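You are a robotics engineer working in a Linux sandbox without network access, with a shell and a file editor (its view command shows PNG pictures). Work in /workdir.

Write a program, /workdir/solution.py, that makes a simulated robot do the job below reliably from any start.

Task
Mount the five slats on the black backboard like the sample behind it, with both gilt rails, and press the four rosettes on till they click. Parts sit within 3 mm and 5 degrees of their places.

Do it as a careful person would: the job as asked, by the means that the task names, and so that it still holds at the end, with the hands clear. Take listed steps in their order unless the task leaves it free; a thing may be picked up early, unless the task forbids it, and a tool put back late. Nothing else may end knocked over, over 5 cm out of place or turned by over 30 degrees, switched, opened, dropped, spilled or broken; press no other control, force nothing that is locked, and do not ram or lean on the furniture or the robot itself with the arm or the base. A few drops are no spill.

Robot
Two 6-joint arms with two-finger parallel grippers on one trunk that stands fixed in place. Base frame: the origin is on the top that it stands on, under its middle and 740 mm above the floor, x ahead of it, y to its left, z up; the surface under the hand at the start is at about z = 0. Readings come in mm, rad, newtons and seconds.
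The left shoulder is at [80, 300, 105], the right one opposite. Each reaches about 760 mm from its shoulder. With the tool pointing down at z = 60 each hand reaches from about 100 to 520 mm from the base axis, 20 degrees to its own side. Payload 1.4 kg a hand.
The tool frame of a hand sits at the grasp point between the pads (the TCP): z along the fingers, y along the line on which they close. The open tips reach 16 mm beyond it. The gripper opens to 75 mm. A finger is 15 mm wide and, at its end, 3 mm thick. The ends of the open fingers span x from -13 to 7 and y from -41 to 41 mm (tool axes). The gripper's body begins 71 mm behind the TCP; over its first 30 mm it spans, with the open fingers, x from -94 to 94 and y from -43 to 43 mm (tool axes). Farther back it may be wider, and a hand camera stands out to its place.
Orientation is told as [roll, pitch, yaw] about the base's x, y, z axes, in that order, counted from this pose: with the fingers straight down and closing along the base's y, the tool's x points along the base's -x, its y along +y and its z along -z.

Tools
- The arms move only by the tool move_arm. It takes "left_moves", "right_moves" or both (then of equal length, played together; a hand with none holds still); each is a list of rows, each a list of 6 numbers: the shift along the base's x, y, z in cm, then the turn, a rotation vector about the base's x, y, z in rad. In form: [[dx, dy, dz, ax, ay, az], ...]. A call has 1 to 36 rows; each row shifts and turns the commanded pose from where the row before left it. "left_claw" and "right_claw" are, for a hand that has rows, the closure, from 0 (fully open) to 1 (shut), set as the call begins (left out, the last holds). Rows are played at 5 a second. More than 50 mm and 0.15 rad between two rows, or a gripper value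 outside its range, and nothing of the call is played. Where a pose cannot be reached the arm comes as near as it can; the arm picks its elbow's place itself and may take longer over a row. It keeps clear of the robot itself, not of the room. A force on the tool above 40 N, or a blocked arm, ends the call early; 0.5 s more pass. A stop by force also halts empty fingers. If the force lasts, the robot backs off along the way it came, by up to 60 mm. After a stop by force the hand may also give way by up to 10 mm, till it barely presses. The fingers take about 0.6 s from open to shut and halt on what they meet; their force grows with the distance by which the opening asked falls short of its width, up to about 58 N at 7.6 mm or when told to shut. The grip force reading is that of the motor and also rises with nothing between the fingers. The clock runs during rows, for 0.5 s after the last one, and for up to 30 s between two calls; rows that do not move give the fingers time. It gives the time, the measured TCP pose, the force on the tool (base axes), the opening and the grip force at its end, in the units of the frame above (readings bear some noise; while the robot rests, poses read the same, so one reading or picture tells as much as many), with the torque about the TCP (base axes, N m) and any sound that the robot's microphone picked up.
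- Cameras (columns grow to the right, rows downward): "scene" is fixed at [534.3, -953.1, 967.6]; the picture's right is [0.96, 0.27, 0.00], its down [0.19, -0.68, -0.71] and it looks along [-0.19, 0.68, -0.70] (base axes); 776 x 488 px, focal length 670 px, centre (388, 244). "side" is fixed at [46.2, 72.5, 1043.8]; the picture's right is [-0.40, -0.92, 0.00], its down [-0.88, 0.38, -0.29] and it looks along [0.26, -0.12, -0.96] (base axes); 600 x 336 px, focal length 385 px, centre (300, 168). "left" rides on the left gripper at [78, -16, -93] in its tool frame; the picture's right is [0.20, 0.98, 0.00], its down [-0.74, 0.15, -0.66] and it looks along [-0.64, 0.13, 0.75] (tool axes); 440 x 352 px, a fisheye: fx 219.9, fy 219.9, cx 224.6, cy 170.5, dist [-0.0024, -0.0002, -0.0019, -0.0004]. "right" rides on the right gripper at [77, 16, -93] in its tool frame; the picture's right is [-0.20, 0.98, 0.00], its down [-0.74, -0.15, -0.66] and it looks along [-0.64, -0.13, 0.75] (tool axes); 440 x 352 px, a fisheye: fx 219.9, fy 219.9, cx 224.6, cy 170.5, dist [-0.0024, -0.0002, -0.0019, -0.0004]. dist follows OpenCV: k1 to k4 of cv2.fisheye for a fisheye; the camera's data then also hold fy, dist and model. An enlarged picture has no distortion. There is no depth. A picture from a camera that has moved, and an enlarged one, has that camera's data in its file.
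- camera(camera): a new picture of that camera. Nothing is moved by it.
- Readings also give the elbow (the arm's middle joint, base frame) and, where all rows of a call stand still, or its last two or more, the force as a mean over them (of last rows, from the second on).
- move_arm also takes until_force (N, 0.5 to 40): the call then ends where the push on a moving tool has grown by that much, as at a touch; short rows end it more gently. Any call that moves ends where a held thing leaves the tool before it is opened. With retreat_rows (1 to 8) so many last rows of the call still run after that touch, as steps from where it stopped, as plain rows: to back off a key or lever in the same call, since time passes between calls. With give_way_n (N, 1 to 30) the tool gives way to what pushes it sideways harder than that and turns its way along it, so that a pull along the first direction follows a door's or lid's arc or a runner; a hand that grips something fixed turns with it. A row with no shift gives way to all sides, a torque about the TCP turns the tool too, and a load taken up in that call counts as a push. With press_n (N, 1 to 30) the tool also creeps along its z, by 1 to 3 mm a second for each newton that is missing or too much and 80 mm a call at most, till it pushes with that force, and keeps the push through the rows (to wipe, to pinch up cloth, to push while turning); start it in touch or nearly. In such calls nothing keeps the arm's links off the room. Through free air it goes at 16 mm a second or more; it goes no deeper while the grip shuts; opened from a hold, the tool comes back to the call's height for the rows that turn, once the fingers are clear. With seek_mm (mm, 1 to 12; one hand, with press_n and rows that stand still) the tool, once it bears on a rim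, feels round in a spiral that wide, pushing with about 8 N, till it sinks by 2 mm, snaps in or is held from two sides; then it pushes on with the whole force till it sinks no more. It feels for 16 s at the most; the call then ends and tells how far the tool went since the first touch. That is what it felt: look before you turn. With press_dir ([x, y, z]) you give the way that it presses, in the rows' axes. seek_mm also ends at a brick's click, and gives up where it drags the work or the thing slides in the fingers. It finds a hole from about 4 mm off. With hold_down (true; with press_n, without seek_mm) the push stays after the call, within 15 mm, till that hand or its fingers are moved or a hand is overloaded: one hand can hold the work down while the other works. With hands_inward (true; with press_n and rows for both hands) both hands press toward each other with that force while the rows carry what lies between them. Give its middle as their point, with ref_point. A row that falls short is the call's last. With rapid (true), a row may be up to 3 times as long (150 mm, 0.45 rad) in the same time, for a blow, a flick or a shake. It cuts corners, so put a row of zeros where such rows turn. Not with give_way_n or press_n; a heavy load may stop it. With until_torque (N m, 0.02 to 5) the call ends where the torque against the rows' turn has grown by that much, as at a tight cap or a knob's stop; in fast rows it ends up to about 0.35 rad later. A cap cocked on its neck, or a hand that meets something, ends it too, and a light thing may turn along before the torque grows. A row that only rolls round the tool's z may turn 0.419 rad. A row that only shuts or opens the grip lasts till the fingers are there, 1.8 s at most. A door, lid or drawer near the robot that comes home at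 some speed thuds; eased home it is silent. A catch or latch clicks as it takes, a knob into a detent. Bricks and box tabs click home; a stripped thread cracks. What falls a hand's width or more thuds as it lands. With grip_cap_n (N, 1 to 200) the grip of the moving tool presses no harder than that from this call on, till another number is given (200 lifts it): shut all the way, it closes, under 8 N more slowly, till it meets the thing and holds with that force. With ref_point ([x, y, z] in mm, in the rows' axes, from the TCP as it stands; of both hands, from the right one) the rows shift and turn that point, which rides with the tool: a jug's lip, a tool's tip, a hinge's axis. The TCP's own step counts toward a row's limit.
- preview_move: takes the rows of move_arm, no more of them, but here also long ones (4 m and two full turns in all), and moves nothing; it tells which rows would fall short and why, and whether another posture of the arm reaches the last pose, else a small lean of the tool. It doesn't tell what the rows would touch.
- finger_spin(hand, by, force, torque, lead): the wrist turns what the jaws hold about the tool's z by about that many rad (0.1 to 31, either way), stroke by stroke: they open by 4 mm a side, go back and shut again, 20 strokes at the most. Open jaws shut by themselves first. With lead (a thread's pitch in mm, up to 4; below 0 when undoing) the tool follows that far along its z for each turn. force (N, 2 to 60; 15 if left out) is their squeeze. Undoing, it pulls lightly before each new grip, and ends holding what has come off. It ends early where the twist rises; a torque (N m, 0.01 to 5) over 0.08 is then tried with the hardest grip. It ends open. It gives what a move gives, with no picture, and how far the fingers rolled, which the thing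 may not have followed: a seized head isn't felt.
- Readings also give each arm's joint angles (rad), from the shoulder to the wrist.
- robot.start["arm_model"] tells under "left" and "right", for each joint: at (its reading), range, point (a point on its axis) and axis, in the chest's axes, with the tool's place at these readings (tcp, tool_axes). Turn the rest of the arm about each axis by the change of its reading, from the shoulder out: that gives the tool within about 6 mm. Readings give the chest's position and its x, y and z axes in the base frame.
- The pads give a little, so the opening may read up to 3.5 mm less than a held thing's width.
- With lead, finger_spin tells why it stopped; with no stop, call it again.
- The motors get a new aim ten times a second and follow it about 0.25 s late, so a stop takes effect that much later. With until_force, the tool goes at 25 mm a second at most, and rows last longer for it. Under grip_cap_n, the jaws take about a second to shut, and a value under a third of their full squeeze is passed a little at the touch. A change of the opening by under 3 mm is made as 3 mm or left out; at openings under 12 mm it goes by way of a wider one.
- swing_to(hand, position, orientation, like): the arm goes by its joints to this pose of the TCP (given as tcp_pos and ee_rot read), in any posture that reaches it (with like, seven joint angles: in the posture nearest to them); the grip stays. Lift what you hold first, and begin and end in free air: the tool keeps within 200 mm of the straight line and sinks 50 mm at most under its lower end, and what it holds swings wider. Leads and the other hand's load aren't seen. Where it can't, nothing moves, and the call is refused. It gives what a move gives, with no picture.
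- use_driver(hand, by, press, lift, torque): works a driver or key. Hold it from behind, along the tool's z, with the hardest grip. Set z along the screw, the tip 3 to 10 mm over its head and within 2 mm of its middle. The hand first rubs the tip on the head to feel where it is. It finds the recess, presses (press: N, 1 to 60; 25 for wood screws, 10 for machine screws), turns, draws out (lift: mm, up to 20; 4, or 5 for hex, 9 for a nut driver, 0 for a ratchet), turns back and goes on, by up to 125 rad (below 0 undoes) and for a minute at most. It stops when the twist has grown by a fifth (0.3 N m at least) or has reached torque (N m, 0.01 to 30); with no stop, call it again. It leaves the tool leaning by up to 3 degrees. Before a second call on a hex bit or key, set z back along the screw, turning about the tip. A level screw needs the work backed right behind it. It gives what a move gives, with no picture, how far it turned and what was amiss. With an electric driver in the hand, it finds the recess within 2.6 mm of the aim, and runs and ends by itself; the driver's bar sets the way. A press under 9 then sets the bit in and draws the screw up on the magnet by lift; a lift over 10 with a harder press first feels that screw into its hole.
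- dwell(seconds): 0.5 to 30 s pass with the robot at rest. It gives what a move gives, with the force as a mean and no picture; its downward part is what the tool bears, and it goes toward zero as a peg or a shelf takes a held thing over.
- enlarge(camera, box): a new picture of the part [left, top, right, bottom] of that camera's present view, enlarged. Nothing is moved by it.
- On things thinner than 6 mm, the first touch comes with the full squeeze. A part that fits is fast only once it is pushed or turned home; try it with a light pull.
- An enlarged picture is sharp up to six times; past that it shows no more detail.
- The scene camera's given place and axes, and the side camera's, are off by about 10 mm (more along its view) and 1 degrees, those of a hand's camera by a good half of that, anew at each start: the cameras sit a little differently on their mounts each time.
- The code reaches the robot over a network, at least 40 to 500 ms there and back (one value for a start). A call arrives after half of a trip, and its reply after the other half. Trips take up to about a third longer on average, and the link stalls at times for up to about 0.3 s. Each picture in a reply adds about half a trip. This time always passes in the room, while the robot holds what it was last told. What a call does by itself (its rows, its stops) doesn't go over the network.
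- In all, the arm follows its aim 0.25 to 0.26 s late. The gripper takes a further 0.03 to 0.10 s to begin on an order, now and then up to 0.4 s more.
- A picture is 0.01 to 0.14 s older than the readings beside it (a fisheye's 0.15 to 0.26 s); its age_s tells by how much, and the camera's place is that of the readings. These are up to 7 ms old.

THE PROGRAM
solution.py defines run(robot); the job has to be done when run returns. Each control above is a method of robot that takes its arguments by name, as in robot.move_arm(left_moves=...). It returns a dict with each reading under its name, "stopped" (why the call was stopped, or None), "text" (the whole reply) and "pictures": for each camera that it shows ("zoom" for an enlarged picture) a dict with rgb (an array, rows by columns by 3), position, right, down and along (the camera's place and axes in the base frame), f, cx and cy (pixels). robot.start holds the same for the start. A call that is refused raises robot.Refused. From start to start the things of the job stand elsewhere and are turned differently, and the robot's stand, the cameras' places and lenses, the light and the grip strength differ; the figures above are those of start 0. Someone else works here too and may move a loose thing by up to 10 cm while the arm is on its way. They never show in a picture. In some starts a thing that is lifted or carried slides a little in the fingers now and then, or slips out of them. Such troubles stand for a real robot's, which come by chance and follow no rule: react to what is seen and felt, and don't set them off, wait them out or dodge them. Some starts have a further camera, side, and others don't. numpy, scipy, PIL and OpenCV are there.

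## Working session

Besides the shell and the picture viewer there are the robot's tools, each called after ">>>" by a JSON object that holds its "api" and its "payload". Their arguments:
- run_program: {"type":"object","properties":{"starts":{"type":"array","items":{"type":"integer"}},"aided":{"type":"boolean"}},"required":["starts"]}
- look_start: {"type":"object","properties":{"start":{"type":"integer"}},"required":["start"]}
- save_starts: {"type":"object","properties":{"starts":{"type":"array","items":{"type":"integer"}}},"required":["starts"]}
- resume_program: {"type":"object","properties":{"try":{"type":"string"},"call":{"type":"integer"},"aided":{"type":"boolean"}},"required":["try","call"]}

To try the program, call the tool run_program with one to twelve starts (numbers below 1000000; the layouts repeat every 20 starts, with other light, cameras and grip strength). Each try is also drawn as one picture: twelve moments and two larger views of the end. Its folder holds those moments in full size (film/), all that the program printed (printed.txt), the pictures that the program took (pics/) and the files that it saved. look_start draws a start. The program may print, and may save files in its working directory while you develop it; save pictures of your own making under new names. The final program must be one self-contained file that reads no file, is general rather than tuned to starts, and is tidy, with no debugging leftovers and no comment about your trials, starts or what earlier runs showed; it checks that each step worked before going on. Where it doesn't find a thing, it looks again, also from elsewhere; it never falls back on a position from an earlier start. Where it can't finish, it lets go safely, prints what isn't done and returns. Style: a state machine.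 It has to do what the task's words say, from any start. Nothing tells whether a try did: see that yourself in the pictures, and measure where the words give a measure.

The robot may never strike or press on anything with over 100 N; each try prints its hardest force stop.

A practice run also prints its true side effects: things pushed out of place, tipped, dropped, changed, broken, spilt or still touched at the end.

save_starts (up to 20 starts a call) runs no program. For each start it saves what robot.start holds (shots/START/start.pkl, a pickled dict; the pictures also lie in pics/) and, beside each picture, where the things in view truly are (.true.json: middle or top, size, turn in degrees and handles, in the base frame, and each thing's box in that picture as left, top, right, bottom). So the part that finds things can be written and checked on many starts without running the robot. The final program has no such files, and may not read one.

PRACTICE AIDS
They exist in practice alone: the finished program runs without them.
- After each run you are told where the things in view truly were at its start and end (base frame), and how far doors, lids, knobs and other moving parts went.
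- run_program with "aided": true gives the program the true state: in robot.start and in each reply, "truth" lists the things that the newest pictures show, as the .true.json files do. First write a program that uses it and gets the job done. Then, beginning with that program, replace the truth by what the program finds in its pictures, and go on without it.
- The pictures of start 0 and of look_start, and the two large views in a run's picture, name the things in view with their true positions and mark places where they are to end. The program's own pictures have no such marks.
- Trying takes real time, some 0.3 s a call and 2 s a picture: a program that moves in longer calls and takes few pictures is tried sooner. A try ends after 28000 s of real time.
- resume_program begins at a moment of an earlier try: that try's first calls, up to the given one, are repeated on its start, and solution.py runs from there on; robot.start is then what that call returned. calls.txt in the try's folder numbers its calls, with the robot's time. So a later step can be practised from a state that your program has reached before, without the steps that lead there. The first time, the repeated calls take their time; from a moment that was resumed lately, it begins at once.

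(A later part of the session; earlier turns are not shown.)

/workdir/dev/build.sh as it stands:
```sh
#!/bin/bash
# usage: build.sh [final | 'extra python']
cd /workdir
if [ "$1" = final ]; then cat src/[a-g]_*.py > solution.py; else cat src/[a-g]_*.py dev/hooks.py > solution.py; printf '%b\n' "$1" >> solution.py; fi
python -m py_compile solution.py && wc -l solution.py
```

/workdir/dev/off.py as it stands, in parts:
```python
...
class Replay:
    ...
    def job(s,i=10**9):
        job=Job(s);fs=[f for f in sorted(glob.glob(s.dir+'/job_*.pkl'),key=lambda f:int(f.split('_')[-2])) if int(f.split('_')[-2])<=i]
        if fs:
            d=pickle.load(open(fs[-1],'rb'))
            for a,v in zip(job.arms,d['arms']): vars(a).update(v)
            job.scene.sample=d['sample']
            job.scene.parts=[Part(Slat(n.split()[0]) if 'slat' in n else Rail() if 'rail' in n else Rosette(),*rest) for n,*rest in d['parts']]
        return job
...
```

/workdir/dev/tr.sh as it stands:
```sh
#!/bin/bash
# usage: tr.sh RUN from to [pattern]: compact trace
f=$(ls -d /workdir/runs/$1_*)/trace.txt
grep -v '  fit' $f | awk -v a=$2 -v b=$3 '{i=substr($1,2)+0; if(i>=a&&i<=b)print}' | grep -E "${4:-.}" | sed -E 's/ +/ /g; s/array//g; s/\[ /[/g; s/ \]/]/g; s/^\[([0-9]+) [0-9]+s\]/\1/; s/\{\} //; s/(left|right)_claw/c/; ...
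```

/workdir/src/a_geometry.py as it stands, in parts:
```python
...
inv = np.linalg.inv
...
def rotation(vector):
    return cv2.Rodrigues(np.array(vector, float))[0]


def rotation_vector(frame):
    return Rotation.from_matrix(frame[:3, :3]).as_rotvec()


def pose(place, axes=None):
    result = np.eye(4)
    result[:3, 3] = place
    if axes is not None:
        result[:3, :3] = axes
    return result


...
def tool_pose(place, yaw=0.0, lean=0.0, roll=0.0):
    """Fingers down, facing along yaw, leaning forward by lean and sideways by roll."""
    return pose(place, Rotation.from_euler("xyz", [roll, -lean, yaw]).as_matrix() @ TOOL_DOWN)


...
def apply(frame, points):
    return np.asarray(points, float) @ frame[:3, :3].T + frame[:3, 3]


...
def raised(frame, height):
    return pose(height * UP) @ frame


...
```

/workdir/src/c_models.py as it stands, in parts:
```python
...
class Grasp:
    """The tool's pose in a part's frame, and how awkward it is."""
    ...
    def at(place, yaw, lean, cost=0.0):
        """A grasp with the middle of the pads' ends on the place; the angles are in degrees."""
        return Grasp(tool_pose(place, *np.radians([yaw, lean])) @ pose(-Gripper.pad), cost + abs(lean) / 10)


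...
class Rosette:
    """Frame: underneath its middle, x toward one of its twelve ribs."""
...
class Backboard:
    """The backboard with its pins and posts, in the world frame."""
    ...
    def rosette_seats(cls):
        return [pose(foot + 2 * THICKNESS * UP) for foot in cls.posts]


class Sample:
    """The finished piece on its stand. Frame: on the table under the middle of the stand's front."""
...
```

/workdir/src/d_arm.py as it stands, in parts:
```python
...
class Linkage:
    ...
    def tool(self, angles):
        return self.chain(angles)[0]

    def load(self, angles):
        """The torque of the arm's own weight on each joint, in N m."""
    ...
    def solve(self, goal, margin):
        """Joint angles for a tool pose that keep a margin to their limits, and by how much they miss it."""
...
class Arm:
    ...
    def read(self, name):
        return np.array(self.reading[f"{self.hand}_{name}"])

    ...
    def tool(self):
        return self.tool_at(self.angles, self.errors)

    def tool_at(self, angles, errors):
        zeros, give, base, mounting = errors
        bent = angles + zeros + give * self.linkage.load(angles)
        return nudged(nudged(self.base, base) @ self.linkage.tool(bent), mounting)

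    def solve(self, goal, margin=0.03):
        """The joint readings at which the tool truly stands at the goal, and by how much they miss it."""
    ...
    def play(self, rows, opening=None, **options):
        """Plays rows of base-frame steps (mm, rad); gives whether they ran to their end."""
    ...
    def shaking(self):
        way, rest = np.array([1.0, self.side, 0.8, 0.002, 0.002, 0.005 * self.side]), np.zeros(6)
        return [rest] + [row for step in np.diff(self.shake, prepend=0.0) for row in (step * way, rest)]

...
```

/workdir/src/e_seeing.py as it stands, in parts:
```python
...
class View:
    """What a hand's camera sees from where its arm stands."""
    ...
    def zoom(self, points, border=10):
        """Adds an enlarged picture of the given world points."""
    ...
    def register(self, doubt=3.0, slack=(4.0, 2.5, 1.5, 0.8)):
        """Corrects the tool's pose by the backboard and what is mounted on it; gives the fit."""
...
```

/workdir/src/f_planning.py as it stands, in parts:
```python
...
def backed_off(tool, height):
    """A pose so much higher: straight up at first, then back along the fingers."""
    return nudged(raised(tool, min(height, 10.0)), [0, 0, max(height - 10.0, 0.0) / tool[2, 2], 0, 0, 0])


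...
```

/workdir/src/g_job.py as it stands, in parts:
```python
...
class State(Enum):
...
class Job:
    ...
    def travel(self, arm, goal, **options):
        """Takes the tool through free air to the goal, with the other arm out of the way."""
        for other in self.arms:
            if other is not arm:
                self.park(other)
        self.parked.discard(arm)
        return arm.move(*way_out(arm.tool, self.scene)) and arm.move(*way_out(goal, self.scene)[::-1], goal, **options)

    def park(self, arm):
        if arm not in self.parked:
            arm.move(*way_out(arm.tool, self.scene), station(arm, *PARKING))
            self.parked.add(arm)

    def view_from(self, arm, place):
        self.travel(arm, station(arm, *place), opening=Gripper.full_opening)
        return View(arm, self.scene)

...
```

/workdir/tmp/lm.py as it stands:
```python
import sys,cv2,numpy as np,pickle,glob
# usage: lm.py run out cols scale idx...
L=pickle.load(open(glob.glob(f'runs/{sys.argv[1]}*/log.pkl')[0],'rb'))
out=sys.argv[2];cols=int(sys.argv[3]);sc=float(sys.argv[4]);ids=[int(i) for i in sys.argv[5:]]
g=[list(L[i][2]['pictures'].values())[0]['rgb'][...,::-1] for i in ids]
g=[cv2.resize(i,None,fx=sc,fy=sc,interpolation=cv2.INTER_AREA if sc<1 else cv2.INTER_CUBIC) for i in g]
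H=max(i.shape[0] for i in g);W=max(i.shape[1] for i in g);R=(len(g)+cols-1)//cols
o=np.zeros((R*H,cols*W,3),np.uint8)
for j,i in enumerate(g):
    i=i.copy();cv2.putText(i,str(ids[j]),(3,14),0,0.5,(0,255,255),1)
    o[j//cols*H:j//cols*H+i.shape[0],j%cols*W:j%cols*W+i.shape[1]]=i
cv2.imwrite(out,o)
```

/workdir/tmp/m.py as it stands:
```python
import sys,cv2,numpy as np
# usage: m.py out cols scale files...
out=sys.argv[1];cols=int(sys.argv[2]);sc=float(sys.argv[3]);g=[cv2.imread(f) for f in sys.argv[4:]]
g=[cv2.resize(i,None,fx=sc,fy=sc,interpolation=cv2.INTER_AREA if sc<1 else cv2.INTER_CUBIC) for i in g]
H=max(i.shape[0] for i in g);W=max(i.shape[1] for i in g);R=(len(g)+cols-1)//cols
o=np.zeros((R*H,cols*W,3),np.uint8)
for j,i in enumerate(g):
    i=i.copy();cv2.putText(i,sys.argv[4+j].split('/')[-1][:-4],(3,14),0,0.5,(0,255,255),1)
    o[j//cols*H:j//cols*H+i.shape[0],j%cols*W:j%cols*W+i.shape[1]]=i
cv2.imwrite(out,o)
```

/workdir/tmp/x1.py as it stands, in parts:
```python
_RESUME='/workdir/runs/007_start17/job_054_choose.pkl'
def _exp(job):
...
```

View /workdir/runs/010_start17/film.png

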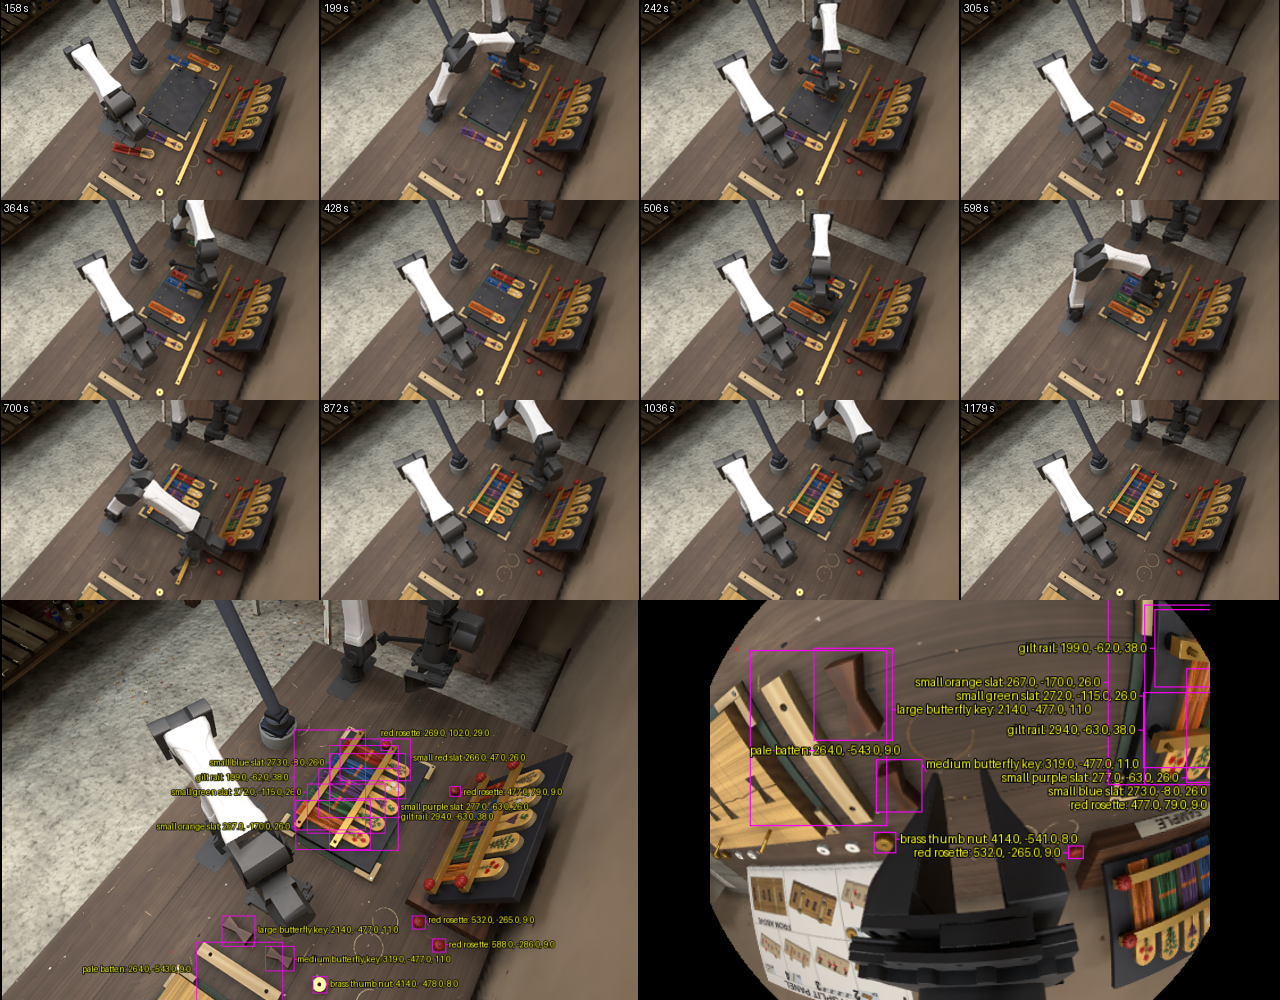

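```bash
cd /workdir; dev/tr.sh 010 26 35 'mv|meas'; echo; dev/tr.sh 010 61 73 'mv|meas'; echo; dev/tr.sh 010 214 243 'mv|meas|reg|find'; cd runs/010_start17/ov; ls 2[1-4]*
```

```text
26 mv l 5 [292.7, -3.1, 90.6] w 47.0 F [-0.1, 0.0, -1.0] 
27 mv l 17 {'c': 0.3} [212.0, 291.5, 87.0] w 51.0 F None left hand out of reach, approached as far as the arm can: row 11 (row 11: the arm would meet the robot's body; sh
28 measure green slat [-40.9 370.6 0.1 -0.0 -0.0 4.5] d [1.2 1.4 0.1 -0.0 -0.0 -1.4] paint 0.8
29 mv l 30 [211.0, 291.4, 85.9] w 51.0 F None left hand out of reach, approached as far as the arm can: row 1 (row 1: the arm would meet the robot's body; short by 6.0 mm
30 mv l 13 [205.8, 277.7, 158.1] w 51.0 F [-0.4, 1.5, -2.0] 
31 mv l 5 [205.9, 277.7, 158.2] w 51.0 F [-0.0, 0.7, -0.9] 
32 mv l 9 {'c': 0.3} [226.7, 305.4, 90.8] w 51.0 F None left hand out of reach, approached as far as the arm can: row 3 (row 3: the arm would meet the robot's body; short
33 measure green slat [-40.6 370.8 0.4 0.0 -0.1 4.4] d [0.2 0.1 0.3 0.0 -0.1 -0.0] paint 0.8
34 mv l 30 [226.5, 305.6, 90.1] w 51.0 F None left hand out of reach, approached as far as the arm can: row 1 (row 1: the arm would meet the robot's body; short by 7.0 mm
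35 mv l 13 [218.4, 302.8, 165.6] w 51.0 F [-1.1, 2.1, -2.7] 

61 mv l 5 [234.4, 307.9, 158.3] w 51.0 F [-1.1, 0.0, -1.0] 
62 mv l 9 {'c': 0.3} [258.8, 307.1, 46.5] w 51.0 F [-0.3, 0.6, 0.9] 
63 measure green slat [-40.2 370.4 -0.2 0.2 -0.1 4.3] d [0.6 0.4 -0.0 0.1 -0.0 0.0] paint 0.8
64 mv l 25 [264.2, 307.7, 15.0] w 51.0 F [-1.1, 0.0, 6.5] 
65 measure green slat [-40.2 370.5 0.3 0.2 -0.1 4.5] d [0.0 0.0 0.5 0.0 -0.0 0.2] paint 0.8
66 mv l 20 [264.5, 308.0, 15.2] w 51.0 F [-2.2, -0.7, 7.3] 
67 measure green slat [-39.5 370.6 0.1 0.3 -0.1 4.3] d [0.6 0.1 -0.1 0.0 -0.0 -0.1] paint 0.8
68 mv l 20 [264.5, 308.1, 14.9] w 51.0 F [-2.7, -0.8, 11.6] 
69 measure green slat [-39.2 370.9 0.0 0.4 -0.2 4.4] d [0.3 0.2 -0.1 0.0 -0.0 0.0] paint 0.8
70 mv l 3 {'c': 1.0} [265.0, 308.3, 14.7] w 39.0 F [-3.0, -1.2, 10.6] 
71 mv l 6 [258.6, 308.8, 71.5] w 39.0 F [-0.5, -0.8, -2.4] 
72 mv l 36 [307.0, -110.6, 57.5] w 39.0 F None 
73 mv l 2 [307.0, -110.6, 57.5] w 39.0 F [-0.0, 0.0, -0.8] 

214 mv r 21 [248.5, -399.2, 106.9] w 23.0 F [-1.0, 0.6, -0.8] 
215 mv l 5 [250.0, 275.2, 106.3] w 23.0 F [0.0, 0.0, 0.0] 
216 mv l 24 {'c': 0.5} [481.2, 201.0, 48.1] w 34.0 F [-3.4, -0.1, -0.6] 
218 measure rosette [237.4 261.1 6.5 0.1 -0.0 20.0] d [3.4 -5.8 6.5 0.1 -0.0 20.0] paint 0.9
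219 mv l 23 [483.6, 198.8, 24.4] w 34.0 F [1.8, 0.0, 0.2] 
221 measure rosette [237.3 259.2 5.3 0.1 0. -9.9] d [-0.1 -1.9 -1.2 -0.0 0.0 -9.9] paint 0.9
222 mv l 20 [485.4, 195.0, 24.0] w 34.0 F [-0.8, 0.2, -0.5] 
224 measure rosette [237.6 259.8 5.1 0.1 -0.3 19.0] d [0.3 0.5 -0.2 0.0 -0.2 19.0] paint 0.9
225 mv l 3 {'c': 1.0} [485.5, 194.9, 24.1] w 22.5 F [0.5, -0.2, -0.1] 
226 mv l 8 [378.7, 198.0, 83.0] w 22.5 F [3.3, 0.3, 0.5] 
227 mv l 36 [200.1, 92.7, 81.5] w 22.5 F None 
228 mv l 13 [198.9, 90.4, 81.4] w 22.5 F [0.5, -0.3, -0.1] 
230 measure rosette [-51.1 148.1 66.8 1.5 1.4 -161.2] d [1.5 -1.5 2.9 1.7 1.6 -11.4] paint 0.8
230 register True [-0.1 1.1 1.6] [0.1 0.0 0.3]
231 mv l 20 [202.7, 90.2, 77.5] w 22.2 F [-0.4, 1.7, 4.3] 
233 measure rosette None d None paint None
233 measure rosette [-47.4 148.4 64.8 6.7 12.4 -153.4] d [-0.7 -0.5 1.9 5.9 12.0 -3.2] paint 0.9
233 register True [0.0 1.9 1.5] [0.1 -0.1 0.4]
234 mv l 22 [207.6, 87.9, 77.2] w 22.2 F [2.6, -0.9, 10.1] 
236 measure rosette None d None paint None
236 measure rosette None d None paint None
237 mv l 7 [203.7, 89.0, 76.9] w 22.2 F [1.6, -1.3, 4.8] 
238 mv l 16 {'c': 0.0} [251.6, 9.5, 106.2] w 75.0 F [-1.2, 1.0, -0.8] 
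239 find rosette [210. 135. 0. 0. 0. 0.]
240 mv l 5 [251.9, 9.5, 106.3] w 75.0 F [-0.5, 0.9, -0.5] 
241 mv l 31 {'c': 0.5} [450.9, 71.5, 46.1] w 34.2 F [-2.9, 1.9, -0.6] 
243 measure rosette None d None paint None
211_094.jpg
213_095.jpg
218_096.jpg
218_097.jpg
218_098.jpg
221_099.jpg
221_100.jpg
221_101.jpg
224_102.jpg
224_103.jpg
224_104.jpg
230_105.jpg
230_106.jpg
230_107.jpg
230_108.jpg
233_109.jpg
233_110.jpg
233_111.jpg
233_112.jpg
233_113.jpg
233_114.jpg
233_115.jpg
236_116.jpg
236_117.jpg
236_118.jpg
236_119.jpg
236_120.jpg
236_121.jpg
239_map.png
243_122.jpg
243_123.jpg
243_124.jpg
246_map.png
```

```bash
cd /workdir; grep -m1 "meet the robot" runs/010_start17/trace.txt | cut -c100-900; grep "meet the robot" runs/010_start17/trace.txt | sed -n 2p | cut -c100-900; cd runs/010_start17/ov; python ../../../tmp/m.py ../../../tmp/a.png 2 0.5 218_097.jpg 224_103.jpg 230_105.jpg 233_112.jpg 236_119.jpg 243_122.jpg; cat ../../../tmp/r1.py
```

```text
nd out of reach, approached as far as the arm can: row 11 (row 11: the arm would meet the robot's body; short by 11.0 mm and 0.017 rad)
ar as the arm can: row 1 (row 1: the arm would meet the robot's body; short by 6.0 mm and 0.0 rad)
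exec(open('dev/shape.py').read())
RED=np.array([1,-1.35,0])
def surface(g):
    r1,z1,r2,z2,r3,z3,valley,pw,rb,zk=g
    prof=np.array([(rb,-17),(r1,z1),(r2,z2),(r3,z3),(4.8,zk-2.5),(4,zk),(1,zk+.3)])
    t=np.arange(0,6.01,.125);r=np.interp(t,range(7),prof[:,0]);z=np.interp(t,range(7),prof[:,1])
    a=np.arange(240)*2*np.pi/240;rib=1-valley*(1-np.abs((a*6/np.pi)%1*2-1)**pw)
    return np.stack([np.outer(r,rib*np.cos(a)),np.outer(r,rib*np.sin(a)),np.repeat(z[:,None],240,1)],-1).reshape(-1,3)
def sil(S0,eye,count=120):
    mid=np.array([0,0,-9.]);sight=unit(mid-eye);across=unit(np.cross(sight,UP)+1e-9);other=np.cross(across,sight)
    rel=S0-eye;flat=(rel@across+1j*(rel@other))/(rel@sight)
    b=(np.angle(flat)/(2*np.pi)*count).round().astype(int)%count
    order=np.lexsort((np.abs(flat),b));best=order[np.r_[np.diff(b[order])>0,True]]
    f=flat[best];t=np.roll(f,-1)-np.roll(f,1);t/=np.abs(t)
    return best,np.outer(t.real,across)+np.outer(t.imag,other)
cache={}
def ros(g,P):
    key=P.tobytes()
    if key not in cache: cache[key]=sil(surface(cur[0]),inv(P)[:3,3])
    b,t=cache[key];return Outline.of(surface(g)[b],t,RED)
g=np.array([12,-9.5,10.4,-7,7.5,-5,.09,1.25,12.,-1.5]);cur=[g]
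L=load('004');groups=[]
for i in (24,28,32):
    p=Picture(L[i][2]['pictures']['zoom']);m=(p.smooth@RED>20).astype('u1');n,lab,st,c=cv2.connectedComponentsWithStats(m);k=1+st[1:,4].argmax()
    ray=p.rays(c[k][None])[0];dist=23/st[k,2]*p.focal[0]/ray[2]
    C=p.told_pose;base=inv(C)@pose(C[:3,3]+C[:3,:3]@ray*dist+9*UP)
    fits=[fit_outline([p],lambda P:ros(g,P),nudged(base,[0,0,0,0,0,ph]),[5,5,5,.02,.02,.2],(3,1.5,1,.6,.4)) for ph in np.radians([0,7.5,15,22.5])]
    print([round(f.support,2) for f in fits]);f=max(fits,key=lambda f:f.support)
    groups.append(dict(pose=f.pose,spread=[5,5,5,.015,.015,.2],views=[(p,ros)]))
for it in range(6):
    cache.clear();g=calibrate(groups,g,[.02,1,.02,1,.02,1,.02,.2,.3,1],(.7,.4));cur[0]=g
for G in groups: print((G['views'][0][0].told_pose@G['pose'])[:3,3],np.degrees(rotation_vector(G['views'][0][0].told_pose@G['pose'])))
ims=[]
for G in groups:
    p=G['views'][0][0];u=p.project(apply(G['pose'],[0,0,-9])).astype(int)
    ims.append(draw(p,ros(g,G['pose']).moved(G['pose']),3,(u[0]-95,u[1]-95,u[0]+95,u[1]+95),1.3))
cv2.imwrite('tmp/a.png',np.hstack(ims)[...,::-1])
```

View /workdir/tmp/a.png

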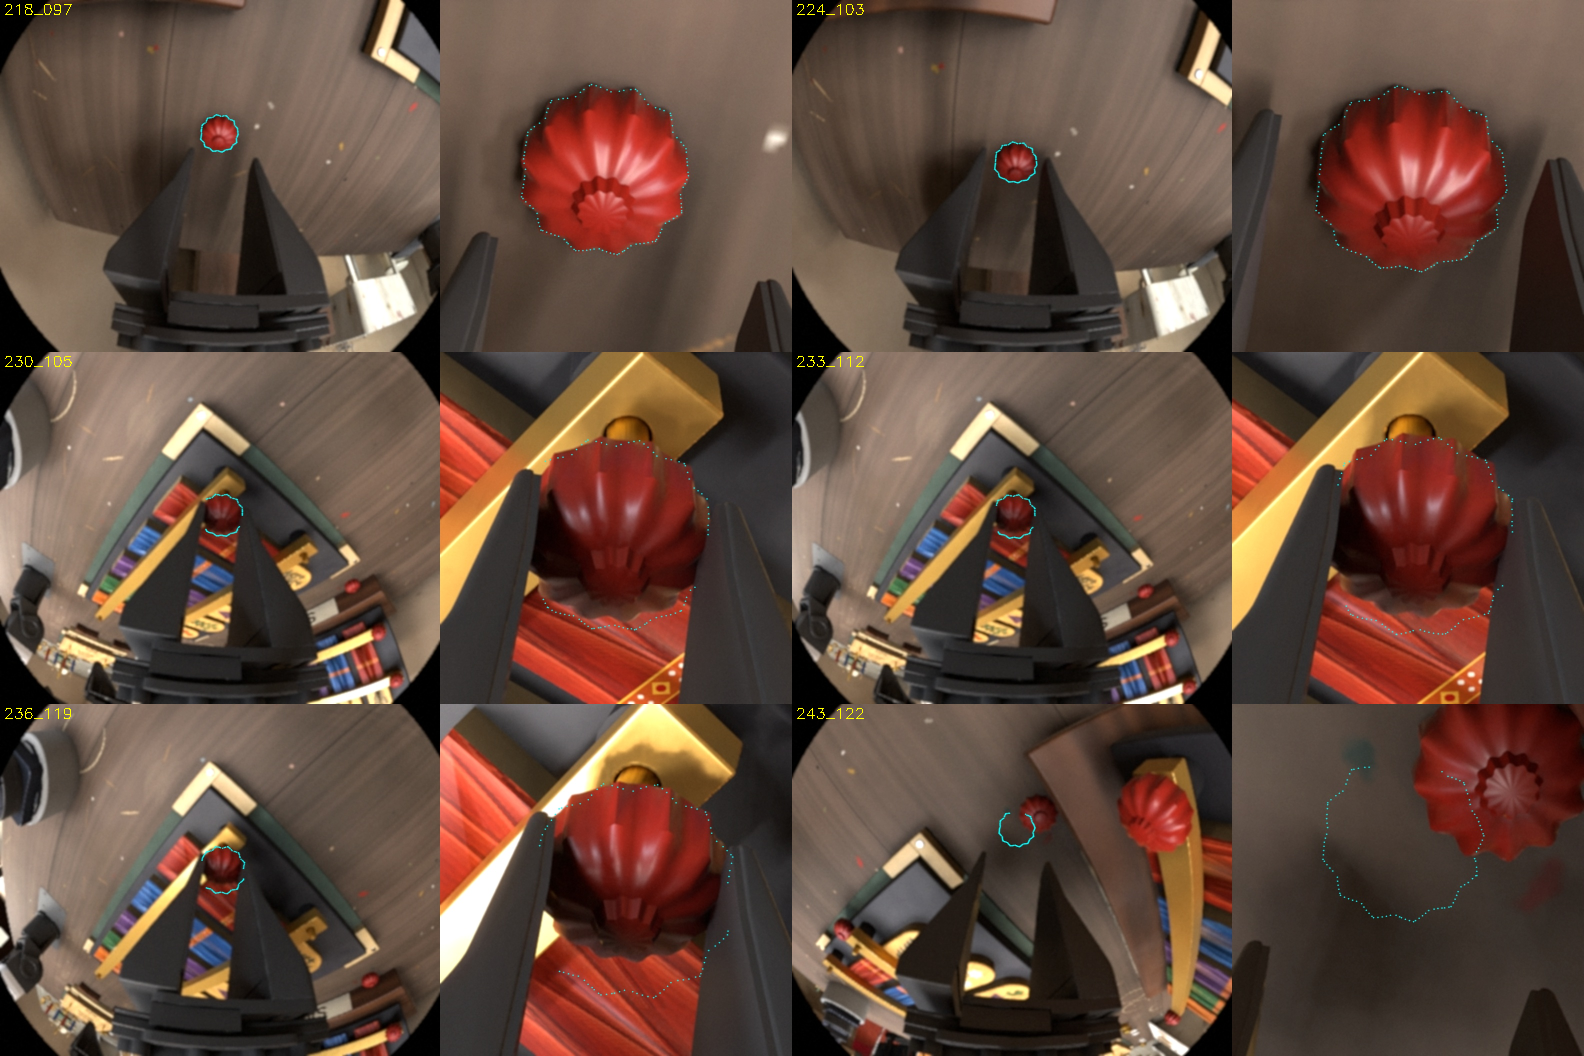

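```bash
cd /workdir; cat > tmp/j1.py <<'E'
exec(open('dev/off.py').read())
R=Replay(sys.argv[1]);job=Job(R)
for hand,a in zip(('left','right'),job.arms):
    cmd=None;rowsout=[]
    for i,(n,k,r) in enumerate(R.L):
        if n!='move_arm' or hand+'_moves' not in k: continue
        a.reading=r;q=a.angles
        if cmd is None or 'out of reach' in r['text'] or r['stopped']: cmd=a.linkage.tool(q);ref=None;continue
        rows=np.array(k[hand+'_moves'])
        for row in rows: cmd=pose(cmd[:3,3]+10*row[:3],rotation(row[3:])@cmd[:3,:3])
        qc,m=a.linkage.solve(cmd,0)
        if int(sys.argv[2])<=i<=int(sys.argv[3]): print(i,hand[0],len(rows),'net',rows.sum(0)[:3]*10,'lag mrad',((qc-q)*1000).round(0),'tcp lag',cmd[:3,3]-a.linkage.tool(q)[:3,3],r.get(hand+'_mean force'))
E
python tmp/j1.py 010 9 21; python tmp/j1.py 010 72 88;  python tmp/j1.py 010 108 120; python tmp/j1.py 010 183 206; cat tmp/step.py | head -30
```

```text
9 l 3 net [0. 0. 0.] lag mrad [  4.   9.   5. -14.  -1.  -0.] tcp lag [-0.18 -1.22 -3.26] [-0.84, 1.25, 1.27]
10 l 6 net [ 0.85 -0.18 69.32] lag mrad [-1. -3.  2. -2.  1. -4.] tcp lag [0.33 0.43 0.07] [-0.24, 0.67, -2.22]
11 l 29 net [  77.19 -147.38  -25.94] lag mrad [-0. -1. -2.  1. -2. -4.] tcp lag [-0.09 -0.07  0.77] [0.08, 0.59, -0.73]
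13 l 20 net [ 0.34 -1.67 -4.67] lag mrad [ 0. -5.  9. -8. -1. -2.] tcp lag [-0.37  0.1  -0.31] [-1.09, 1.32, -0.91]
15 l 20 net [-1.96  0.78 -0.29] lag mrad [ 1. -2. -4. -2.  1. -0.] tcp lag [ 0.89 -1.27  1.48] [1.38, -0.98, -0.31]
17 l 20 net [ 0.88 -1.82  2.17] lag mrad [ 0. -1.  0. -1.  2. -4.] tcp lag [0.32 0.32 0.13] [0.34, -0.57, -0.35]
19 l 20 net [ 0.29  1.29 -1.25] lag mrad [-1.  1. -5.  4.  0. -0.] tcp lag [0.65 0.04 0.8 ] [-0.93, 1.25, -0.87]
21 l 24 net [ -0.55  -0.12 -13.64] lag mrad [-0.  3. -4.  4. -2. -2.] tcp lag [-0.28  0.03 -0.29] [-0.97, 1.46, -1.1]
72 l 36 net [  47.05 -419.53  -14.09] lag mrad [ -3.  -3. -10.   5.  -2.   2.] tcp lag [ 1.42 -0.5   3.9 ] None
73 l 2 net [0. 0. 0.] lag mrad [-3. -3. -8.  5. -2.  2.] tcp lag [ 1.19 -0.1   3.37] [-0.06, 0.06, -0.85]
75 l 20 net [-1.06  1.15 -4.64] lag mrad [-4. -7. -3. -2. -3. -1.] tcp lag [ 1.88 -0.61  3.86] [-0.39, 0.5, -1.15]
77 l 20 net [ 0.66 -0.97  0.46] lag mrad [-6. -1. -8.  3. -6. -4.] tcp lag [2.15 0.08 2.3 ] [0.89, -2.18, 0.17]
79 l 20 net [-0.17  0.61 -1.88] lag mrad [-6. -2.  1. -7. -3. -5.] tcp lag [ 2.59 -0.06  0.57] [-0.47, 0.53, -0.64]
81 l 20 net [ 0.47 -0.16 -2.06] lag mrad [ -6.  -1. -14.   5.  -4.  -4.] tcp lag [ 3.02 -0.28  3.91] [-0.33, 0.58, -0.97]
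83 l 20 net [-0.1  -0.18  3.69] lag mrad [-5.  1. -4.  1. -3. -2.] tcp lag [1.78 0.54 0.5 ] [-0.98, 1.27, -1.09]
85 l 20 net [ 0.03  1.58 -3.37] lag mrad [-4. -2.  2. -2. -0. -1.] tcp lag [1.53 0.68 0.24] [-1.59, 2.98, -1.32]
86 l 25 net [  0.05   1.46 -17.36] lag mrad [-4.  6. -0.  4.  1. -1.] tcp lag [ 1.2   2.2  -2.82] [1.08, -1.67, 1.47]
88 l 3 net [0. 0. 0.] lag mrad [-4.  6. -2.  4. -0. -1.] tcp lag [ 1.31  1.68 -2.29] [1.02, -1.79, 0.98]
108 r 6 net [ 1.08 -0.46 70.36] lag mrad [ -1.  -6. -11.  11.   3.  -5.] tcp lag [ 0.78 -0.85  3.65] [-0.28, -0.33, -1.92]
109 r 31 net [ 40.11 211.5  -26.81] lag mrad [-1.  3. -8.  7.  1. -1.] tcp lag [0.88 0.15 1.23] [-0.74, -0.71, -0.69]
111 r 20 net [ 0.18  3.85 -7.32] lag mrad [ -3.   4. -10.   9.  -2.  -3.] tcp lag [ 0.89 -0.03  1.37] [-0.05, -0.23, -0.82]
113 r 20 net [-0.54  0.47  0.75] lag mrad [-2.  3. -9.  5. -3. -2.] tcp lag [1.15 0.73 1.12] [-0.43, -0.7, -1.22]
115 r 20 net [-0.14  0.87  0.1 ] lag mrad [-5.  5. -5.  6. -4. -5.] tcp lag [ 0.55 -0.88 -0.07] [0.59, 0.27, 0.04]
117 r 20 net [-0.55 -0.97 -1.46] lag mrad [-3.  1. -8.  9. -3. -3.] tcp lag [ 0.48 -0.17  1.7 ] [0.71, 0.6, -0.58]
119 r 24 net [  0.3    0.5  -12.75] lag mrad [-1.  7. -7.  7. -1. -2.] tcp lag [ 0.41 -0.2  -0.24] [-0.55, -1.24, -0.43]
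183 r 3 net [0. 0. 0.] lag mrad [  3.   9. -14.   9.   3.   2.] tcp lag [ 1.38  0.87 -0.13] [1.02, 0.1, 0.12]
184 r 7 net [-72.27  -0.6   70.75] lag mrad [11. -3.  1.  3.  1.  9.] tcp lag [-1.01  3.27  0.83] [3.38, -0.18, 0.17]
185 r 30 net [-86.93 196.68  -4.96] lag mrad [ 3.  5. -8.  4.  3.  3.] tcp lag [0.5  1.18 0.42] [-0.79, -0.97, -0.35]
189 r 20 net [ 2.01 -1.74 -4.5 ] lag mrad [ 0.  2. -5.  3.  3. -1.] tcp lag [0.76 0.26 0.73] [0.71, 0.53, -0.17]
193 r 20 net [ 0.84 -1.09  0.33] lag mrad [-3.  3. -2. -1. -0. -0.] tcp lag [ 1.13 -0.31 -0.44] [-0.69, -0.64, -0.33]
197 r 20 net [ 0.2  -0.49 -1.67] lag mrad [  1.   8. -11.   6.   1.  -0.] tcp lag [1.02 0.89 0.49] [-0.48, -0.22, -0.4]
201 r 20 net [-0.11  0.27  1.37] lag mrad [-1.  5. -6.  6.  0. -2.] tcp lag [ 0.33 -0.1   0.25] [-0.1, 0.12, 0.18]
205 r 28 net [ -0.61  -0.09 -26.51] lag mrad [ 1.  5. -3.  2. -4. -2.] tcp lag [-0.39  0.92 -0.68] [0.35, 0.56, 0.0]
import sys;sys.path.insert(0,'dev');sys.path.insert(0,'tmp')
from vis0 import *
import cal1
src=open('tmp/cal2.py').read();exec(src[src.index('def geom'):src.index('groups,Cs,_')])
g=np.array([54,10,-85,148,2.9,1.8,8.8,2.5,2.9,1.8,2.5,12,32.8,0,0.])
L=load('003');prev=None;ref=None
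for i,(n,k,r) in enumerate(L):
    if n=='move_arm': last=r;cmd=k['left_moves'][0]
    if n=='camera' and i>27:
        p=r['pictures']['left'];c0=campose(p)
        C=cal1.coarse(p,c0) if prev is None else c0@prev
        for it in range(3):
            m=cal1.meas(p,C,g,2);F=geom(g)
            C=pert(C,least_squares(lambda x:cal1.resid(p,pert(C,x),F,m),np.zeros(6),loss='cauchy',f_scale=.4,x_scale='jac').x)
        prev=np.linalg.inv(c0)@C
        M=T(rpy(last['left_ee_rot']),last['left_tcp_pos'])
        if ref is None: ref=np.linalg.inv(c0)@M
        a=C@ref;b=c0@ref
        print(np.array(cmd)*[10,10,10,1e3,1e3,1e3]//1,b[:3,3].round(1),(a[:3,3]-b[:3,3]),np.degrees(Rot.from_matrix(C[:3,:3]@c0[:3,:3].T).as_rotvec()),len(m))
```

```bash
cd /workdir; cat > tmp/x2.py <<'E'
_RESUME='/workdir/runs/007_start17/job_054_choose.pkl'
def _exp(job):
    L,R=job.arms;d=np.radians;rng=np.random.default_rng(0)
    Z=np.zeros(6)
    def jrows(a,qs):
        T=[a.linkage.tool(q) for q in qs]
        return [np.r_[b[:3,3]-c[:3,3],rotation_vector(b@inv(c))] for c,b in zip(T,T[1:])]
    for a,home in ((L,tool_pose([10,30,60],0,d(5))),(R,tool_pose([-47,-70,76],d(90),d(0)))):
        job.travel(a,home,settle=True)
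        for name in ('shake','oneway','onewayslow','jshake'):
            q0=a.angles;cmd=q0.copy();res=[];tru=[]
            down=a.solve(home)[0]-a.solve(raised(home,12.))[0]
            stroke=down+np.array([.018,0,0,0,.02,.025])
            print(a.hand,name,'stroke',stroke*1000,file=_F)
            for k in range(7):
                goal=a.solve(pose(rng.uniform(-1.5,1.5,3))@home)[0]
                if name=='shake': rows=jrows(a,[cmd,goal])+a.shaking()+[Z]*2
                elif name=='oneway': rows=jrows(a,[cmd]+[goal-s*stroke for s in (1,1,.6,.3,.1,0,0,0)])
                elif name=='onewayslow': rows=jrows(a,[cmd]+[goal-s*stroke for s in (1,1,1,.8,.6,.45,.3,.2,.12,.06,.02,0,0,0)])
                else: rows=jrows(a,[cmd]+[goal+s*np.array([1,1,-1,1,1,1])*.016 for s in np.repeat([1,-.85,.7,-.58,.47,-.37,.28,-.2,.13,-.07,0],2)])+[Z]
                a.play(rows);cmd=goal
                T=a.linkage.tool(a.angles);G=a.linkage.tool(goal)
                res.append(np.r_[(a.angles-goal)*1000,T[:3,3]-G[:3,3]])
                v=View(a,job.scene);v.register();G=a.tool_at(goal,a.errors);tru.append(np.r_[v.tool[:3,3]-G[:3,3],np.degrees(rotation_vector(v.tool@inv(G)))])
            print('RES',a.hand,name,'mean',np.mean(res,0),'std',np.std(res,0),'true std',np.std(tru,0),file=_F)
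    job.park(R)
    for place in ((262,250,60,-90,35),(290,250,110,-80,35)):
        v=job.view_from(L,place)
        for seat in Backboard.rosette_seats()[::2]: v.zoom(apply(job.scene.sample@Sample.board@seat,Rosette.details[0]))
    ros=pose([238.5,261,0])
    for yaw,lean,h in ((0,0,25),(0,0,0),(0,44,0),(-45,30,0),(45,10,0),(-90,10,10)):
        job.travel(L,backed_off(ros@Grasp.at([0,0,9.5],yaw,lean).pose,h),opening=50.,settle=True)
        v=View(L,job.scene);v.zoom(apply(ros,Rosette.details[0]))
    job.park(L)
    return State.DONE
Job.choose=_exp
E
dev/build.sh "$(cat tmp/x2.py)"
```

```text
1583 solution.py
```

>>> {"api": "resume_program", "payload": {"try": "runs/007_start17", "call": 54}}

```text
start 17: the program ran to its end; ended at 575 s after 160 calls; force stops 0; side effects: none; picture: runs/011_start17/film.png
truly, at the start (base frame, mm): small red slat middle [231.0, -394.0, 6.0], turned -70.0 degrees; small blue slat middle [196.0, 143.0, 6.0], turned -88.0 degrees; small purple slat middle [308.0, -286.0, 6.0], turned -85.0 degrees; small green slat middle [232.0, 307.0, 6.0], turned -86.0 degrees; small orange slat middle [284.0, 206.0, 6.0], turned -92.0 degrees; gilt rail middle [429.0, 104.0, 6.0], turned -88.0 degrees; gilt rail middle [449.0, -257.0, 6.0], turned -86.0 degrees; red rosette middle [477.0, 79.0, 9.0], turned -27.0 degrees; red rosette middle [484.0, 199.0, 9.0], turned 80.0 degrees; red rosette middle [532.0, -265.0, 9.0], turned -66.0 degrees; red rosette middle [588.0, -286.0, 9.0], turned 97.0 degrees; brass thumb nut middle [414.0, -478.0, 8.0], turned 90.0 degrees; medium butterfly key middle [319.0, -477.0, 11.0], turned -86.0 degrees; brass thumb nut middle [414.0, -541.0, 8.0], turned 90.0 degrees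; large butterfly key middle [214.0, -477.0, 11.0], turned -95.0 degrees; black backboard middle [279.0, -62.0, 29.0], turned -90.0 degrees
truly, at the end (base frame, mm): small red slat middle [231.0, -394.0, 6.0], turned -70.0 degrees; small blue slat middle [196.0, 143.0, 6.0], turned -88.0 degrees; small purple slat middle [308.0, -286.0, 6.0], turned -85.0 degrees; small green slat middle [232.0, 307.0, 6.0], turned -86.0 degrees; small orange slat middle [284.0, 206.0, 6.0], turned -92.0 degrees; gilt rail middle [429.0, 104.0, 6.0], turned -88.0 degrees; gilt rail middle [449.0, -257.0, 6.0], turned -86.0 degrees; red rosette middle [477.0, 79.0, 9.0], turned -27.0 degrees; red rosette middle [484.0, 199.0, 9.0], turned 80.0 degrees; red rosette middle [532.0, -265.0, 9.0], turned -66.0 degrees; red rosette middle [588.0, -286.0, 9.0], turned 97.0 degrees; large butterfly key middle [214.0, -477.0, 11.0], turned -95.0 degrees; medium butterfly key middle [319.0, -477.0, 11.0], turned -86.0 degrees; pale batten middle [264.0, -543.0, 9.0], turned -89.0 degrees; brass thumb nut middle [414.0, -478.0, 8.0], turned 90.0 degrees; brass thumb nut middle [414.0, -541.0, 8.0], turned 90.0 degrees
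```

```bash
cd /workdir; grep -E "^RES|stroke|Error" runs/011_start17/trace.txt; python - <<'E'
import pickle
L=pickle.load(open('runs/011_start17/log.pkl','rb'));print([i for i,x in enumerate(L) if x[0]=='enlarge'])
E
```

```text
left shake stroke [ 18.19   5.33  39.8  -44.98  20.01  25.19]
RES left shake mean [ 0.06  0.47 -2.69  1.93  0.02 -0.33  0.12 -0.19  0.49] std [0.74 1.12 2.11 1.93 0.09 0.77 0.43 0.46 0.73] true std [0.39 0.3  0.81 0.1  0.07 0.06]
left oneway stroke [ 18.19   5.33  39.8  -44.98  20.01  25.19]
RES left oneway mean [-3.45 -3.17 -3.04  6.4  -4.95 -5.83  0.11  0.94  2.12] std [1.15 1.62 3.86 2.55 2.35 1.77 0.58 0.68 1.24] true std [0.42 0.51 1.16 0.17 0.12 0.11]
left onewayslow stroke [ 18.19   5.33  39.8  -44.98  20.01  25.19]
RES left onewayslow mean [-0.62 -3.13  3.98 -4.33  1.27 -1.44  0.43  0.23  0.1 ] std [1.67 2.67 2.73 2.72 2.46 3.82 0.37 0.27 0.73] true std [0.45 0.26 0.61 0.15 0.06 0.18]
left jshake stroke [ 18.19   5.33  39.8  -44.98  20.01  25.19]
RES left jshake mean [ 4.66  6.44  5.58 -9.58  7.03 12.7  -0.28 -1.21 -4.01] std [0.98 2.4  5.49 3.38 0.93 1.24 0.51 0.79 0.64] true std [0.5  0.97 0.82 0.13 0.12 0.12]
right shake stroke [ 18.72   9.11  39.98 -48.84  20.    25.72]
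RES right shake mean [ 1.38  0.93 -0.52  1.7   0.32 -1.61 -0.28 -0.07 -0.  ] std [1.82 1.86 2.06 1.   1.51 1.91 0.32 0.5  0.38] true std [0.31 0.33 0.34 0.05 0.09 0.07]
right oneway stroke [ 18.72   9.11  39.98 -48.84  20.    25.72]
RES right oneway mean [ 0.77 -3.49 -5.77  5.51 -4.97 -1.51 -0.49  0.95  1.99] std [1.07 1.36 1.96 2.03 1.16 1.03 0.31 0.19 0.56] true std [0.36 0.3  0.58 0.06 0.06 0.08]
right onewayslow stroke [ 18.72   9.11  39.98 -48.84  20.    25.72]
RES right onewayslow mean [-1.88 -0.25 -3.76  5.09 -1.4  -2.31  0.16 -0.23  1.  ] std [1.9  1.57 2.17 1.67 2.25 3.27 0.37 0.41 0.31] true std [0.48 0.32 0.42 0.13 0.15 0.1 ]
right jshake stroke [ 18.72   9.11  39.98 -48.84  20.    25.72]
RES right jshake mean [ 2.71  2.27  2.11 -6.73  3.6   4.71  0.37  0.82 -1.07] std [1.47 1.54 1.75 0.98 1.16 2.28 0.35 0.4  0.17] true std [0.41 0.46 0.18 0.06 0.08 0.16]
[126, 127, 131, 132, 137, 141, 145, 149, 154, 159]
```

```bash
cd /workdir; python tmp/lm.py 011 tmp/a.png 5 1 126 127 131 132 137 141 145 149 154 159; cat dev/shape.py
```

```text
import sys,pickle,glob;sys.path.insert(0,'/workdir/dev')
from vis0 import load
from kin import rpy
for f in ('a_geometry','b_picture','c_models'): exec(open(f'/workdir/src/{f}.py').read())
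np.set_printoptions(precision=2,suppress=True,linewidth=200)
def draw(p,o,sc=2,box=None,gain=1):
    im=cv2.resize(np.clip(p.rgb*gain,0,255).astype('u1'),None,fx=sc,fy=sc,interpolation=cv2.INTER_CUBIC)
    for u in p.project(o.points):
        if np.abs(u).max()<3000: cv2.circle(im,tuple(np.round(((u+.5)*sc-.5)*8).astype(int)),6,(0,255,0),-1,cv2.LINE_AA,3)
    return im if box is None else im[box[1]*sc:box[3]*sc,box[0]*sc:box[2]*sc]
def calibrate(groups,g,sg,slacks=(2,1.5,1,1,.7,.5)):
    """groups: dict(pose, spread, views=[(picture, fn(g,pose)->Outline)])"""
    g=np.array(g,float);g0=g.copy();K=len(g);sg=np.array(sg,float)
    for G in groups: G.setdefault('anchor',G['pose'])
    for sl in slacks:
        H=np.zeros((K+6*len(groups),)*2);b=np.zeros(len(H));H[:K,:K]=np.diag(sg**-2);b[:K]=(g0-g)/sg**2;A=[]
        for i,G in enumerate(groups):
            s=slice(K+6*i,K+6*i+6);P=G['pose'];pr=np.diag(np.array(G['spread'],float)**-2);H[s,s]+=pr;b[s]+=pr@twist_between(P,G['anchor'])
            for p,fn in G['views']:
                o=fn(g,P);pl=o.moved(P);reach=np.clip(sl*p.focal[0]/np.median(norm(pl.points,axis=1)),2,30)
                N,E,ok,_=find_edges(p,pl,reach);f=lambda g,Q:((p.project(apply(Q,fn(g,P).points))-E)*N).sum(1)[ok]
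                r=f(g,P);J=np.zeros((len(r),len(H)));A.append(r)
                for k in range(K): J[:,k]=(f(g+1e-3*np.eye(K)[k],P)-r)/1e-3
                for k in range(6): J[:,K+6*i+k]=(((p.project(apply(nudged(P,1e-5*np.eye(6)[k]),o.points))-E)*N).sum(1)[ok]-r)/1e-5
                w=o.weights[ok]/(1+(r/max(.6,.3*reach))**2)**2*(.15 if p.fisheye is not None else 1);H+=J.T@(w[:,None]*J);b-=J.T@(w*r)
        x=np.linalg.solve(H,b);g+=x[:K]
        for i,G in enumerate(groups): G['pose']=nudged(G['pose'],x[K+6*i:K+6*i+6])
    print(g,'+-',np.sqrt(np.diag(inv(H))[:K]),'res',np.median(np.abs(np.concatenate(A))));return g
```

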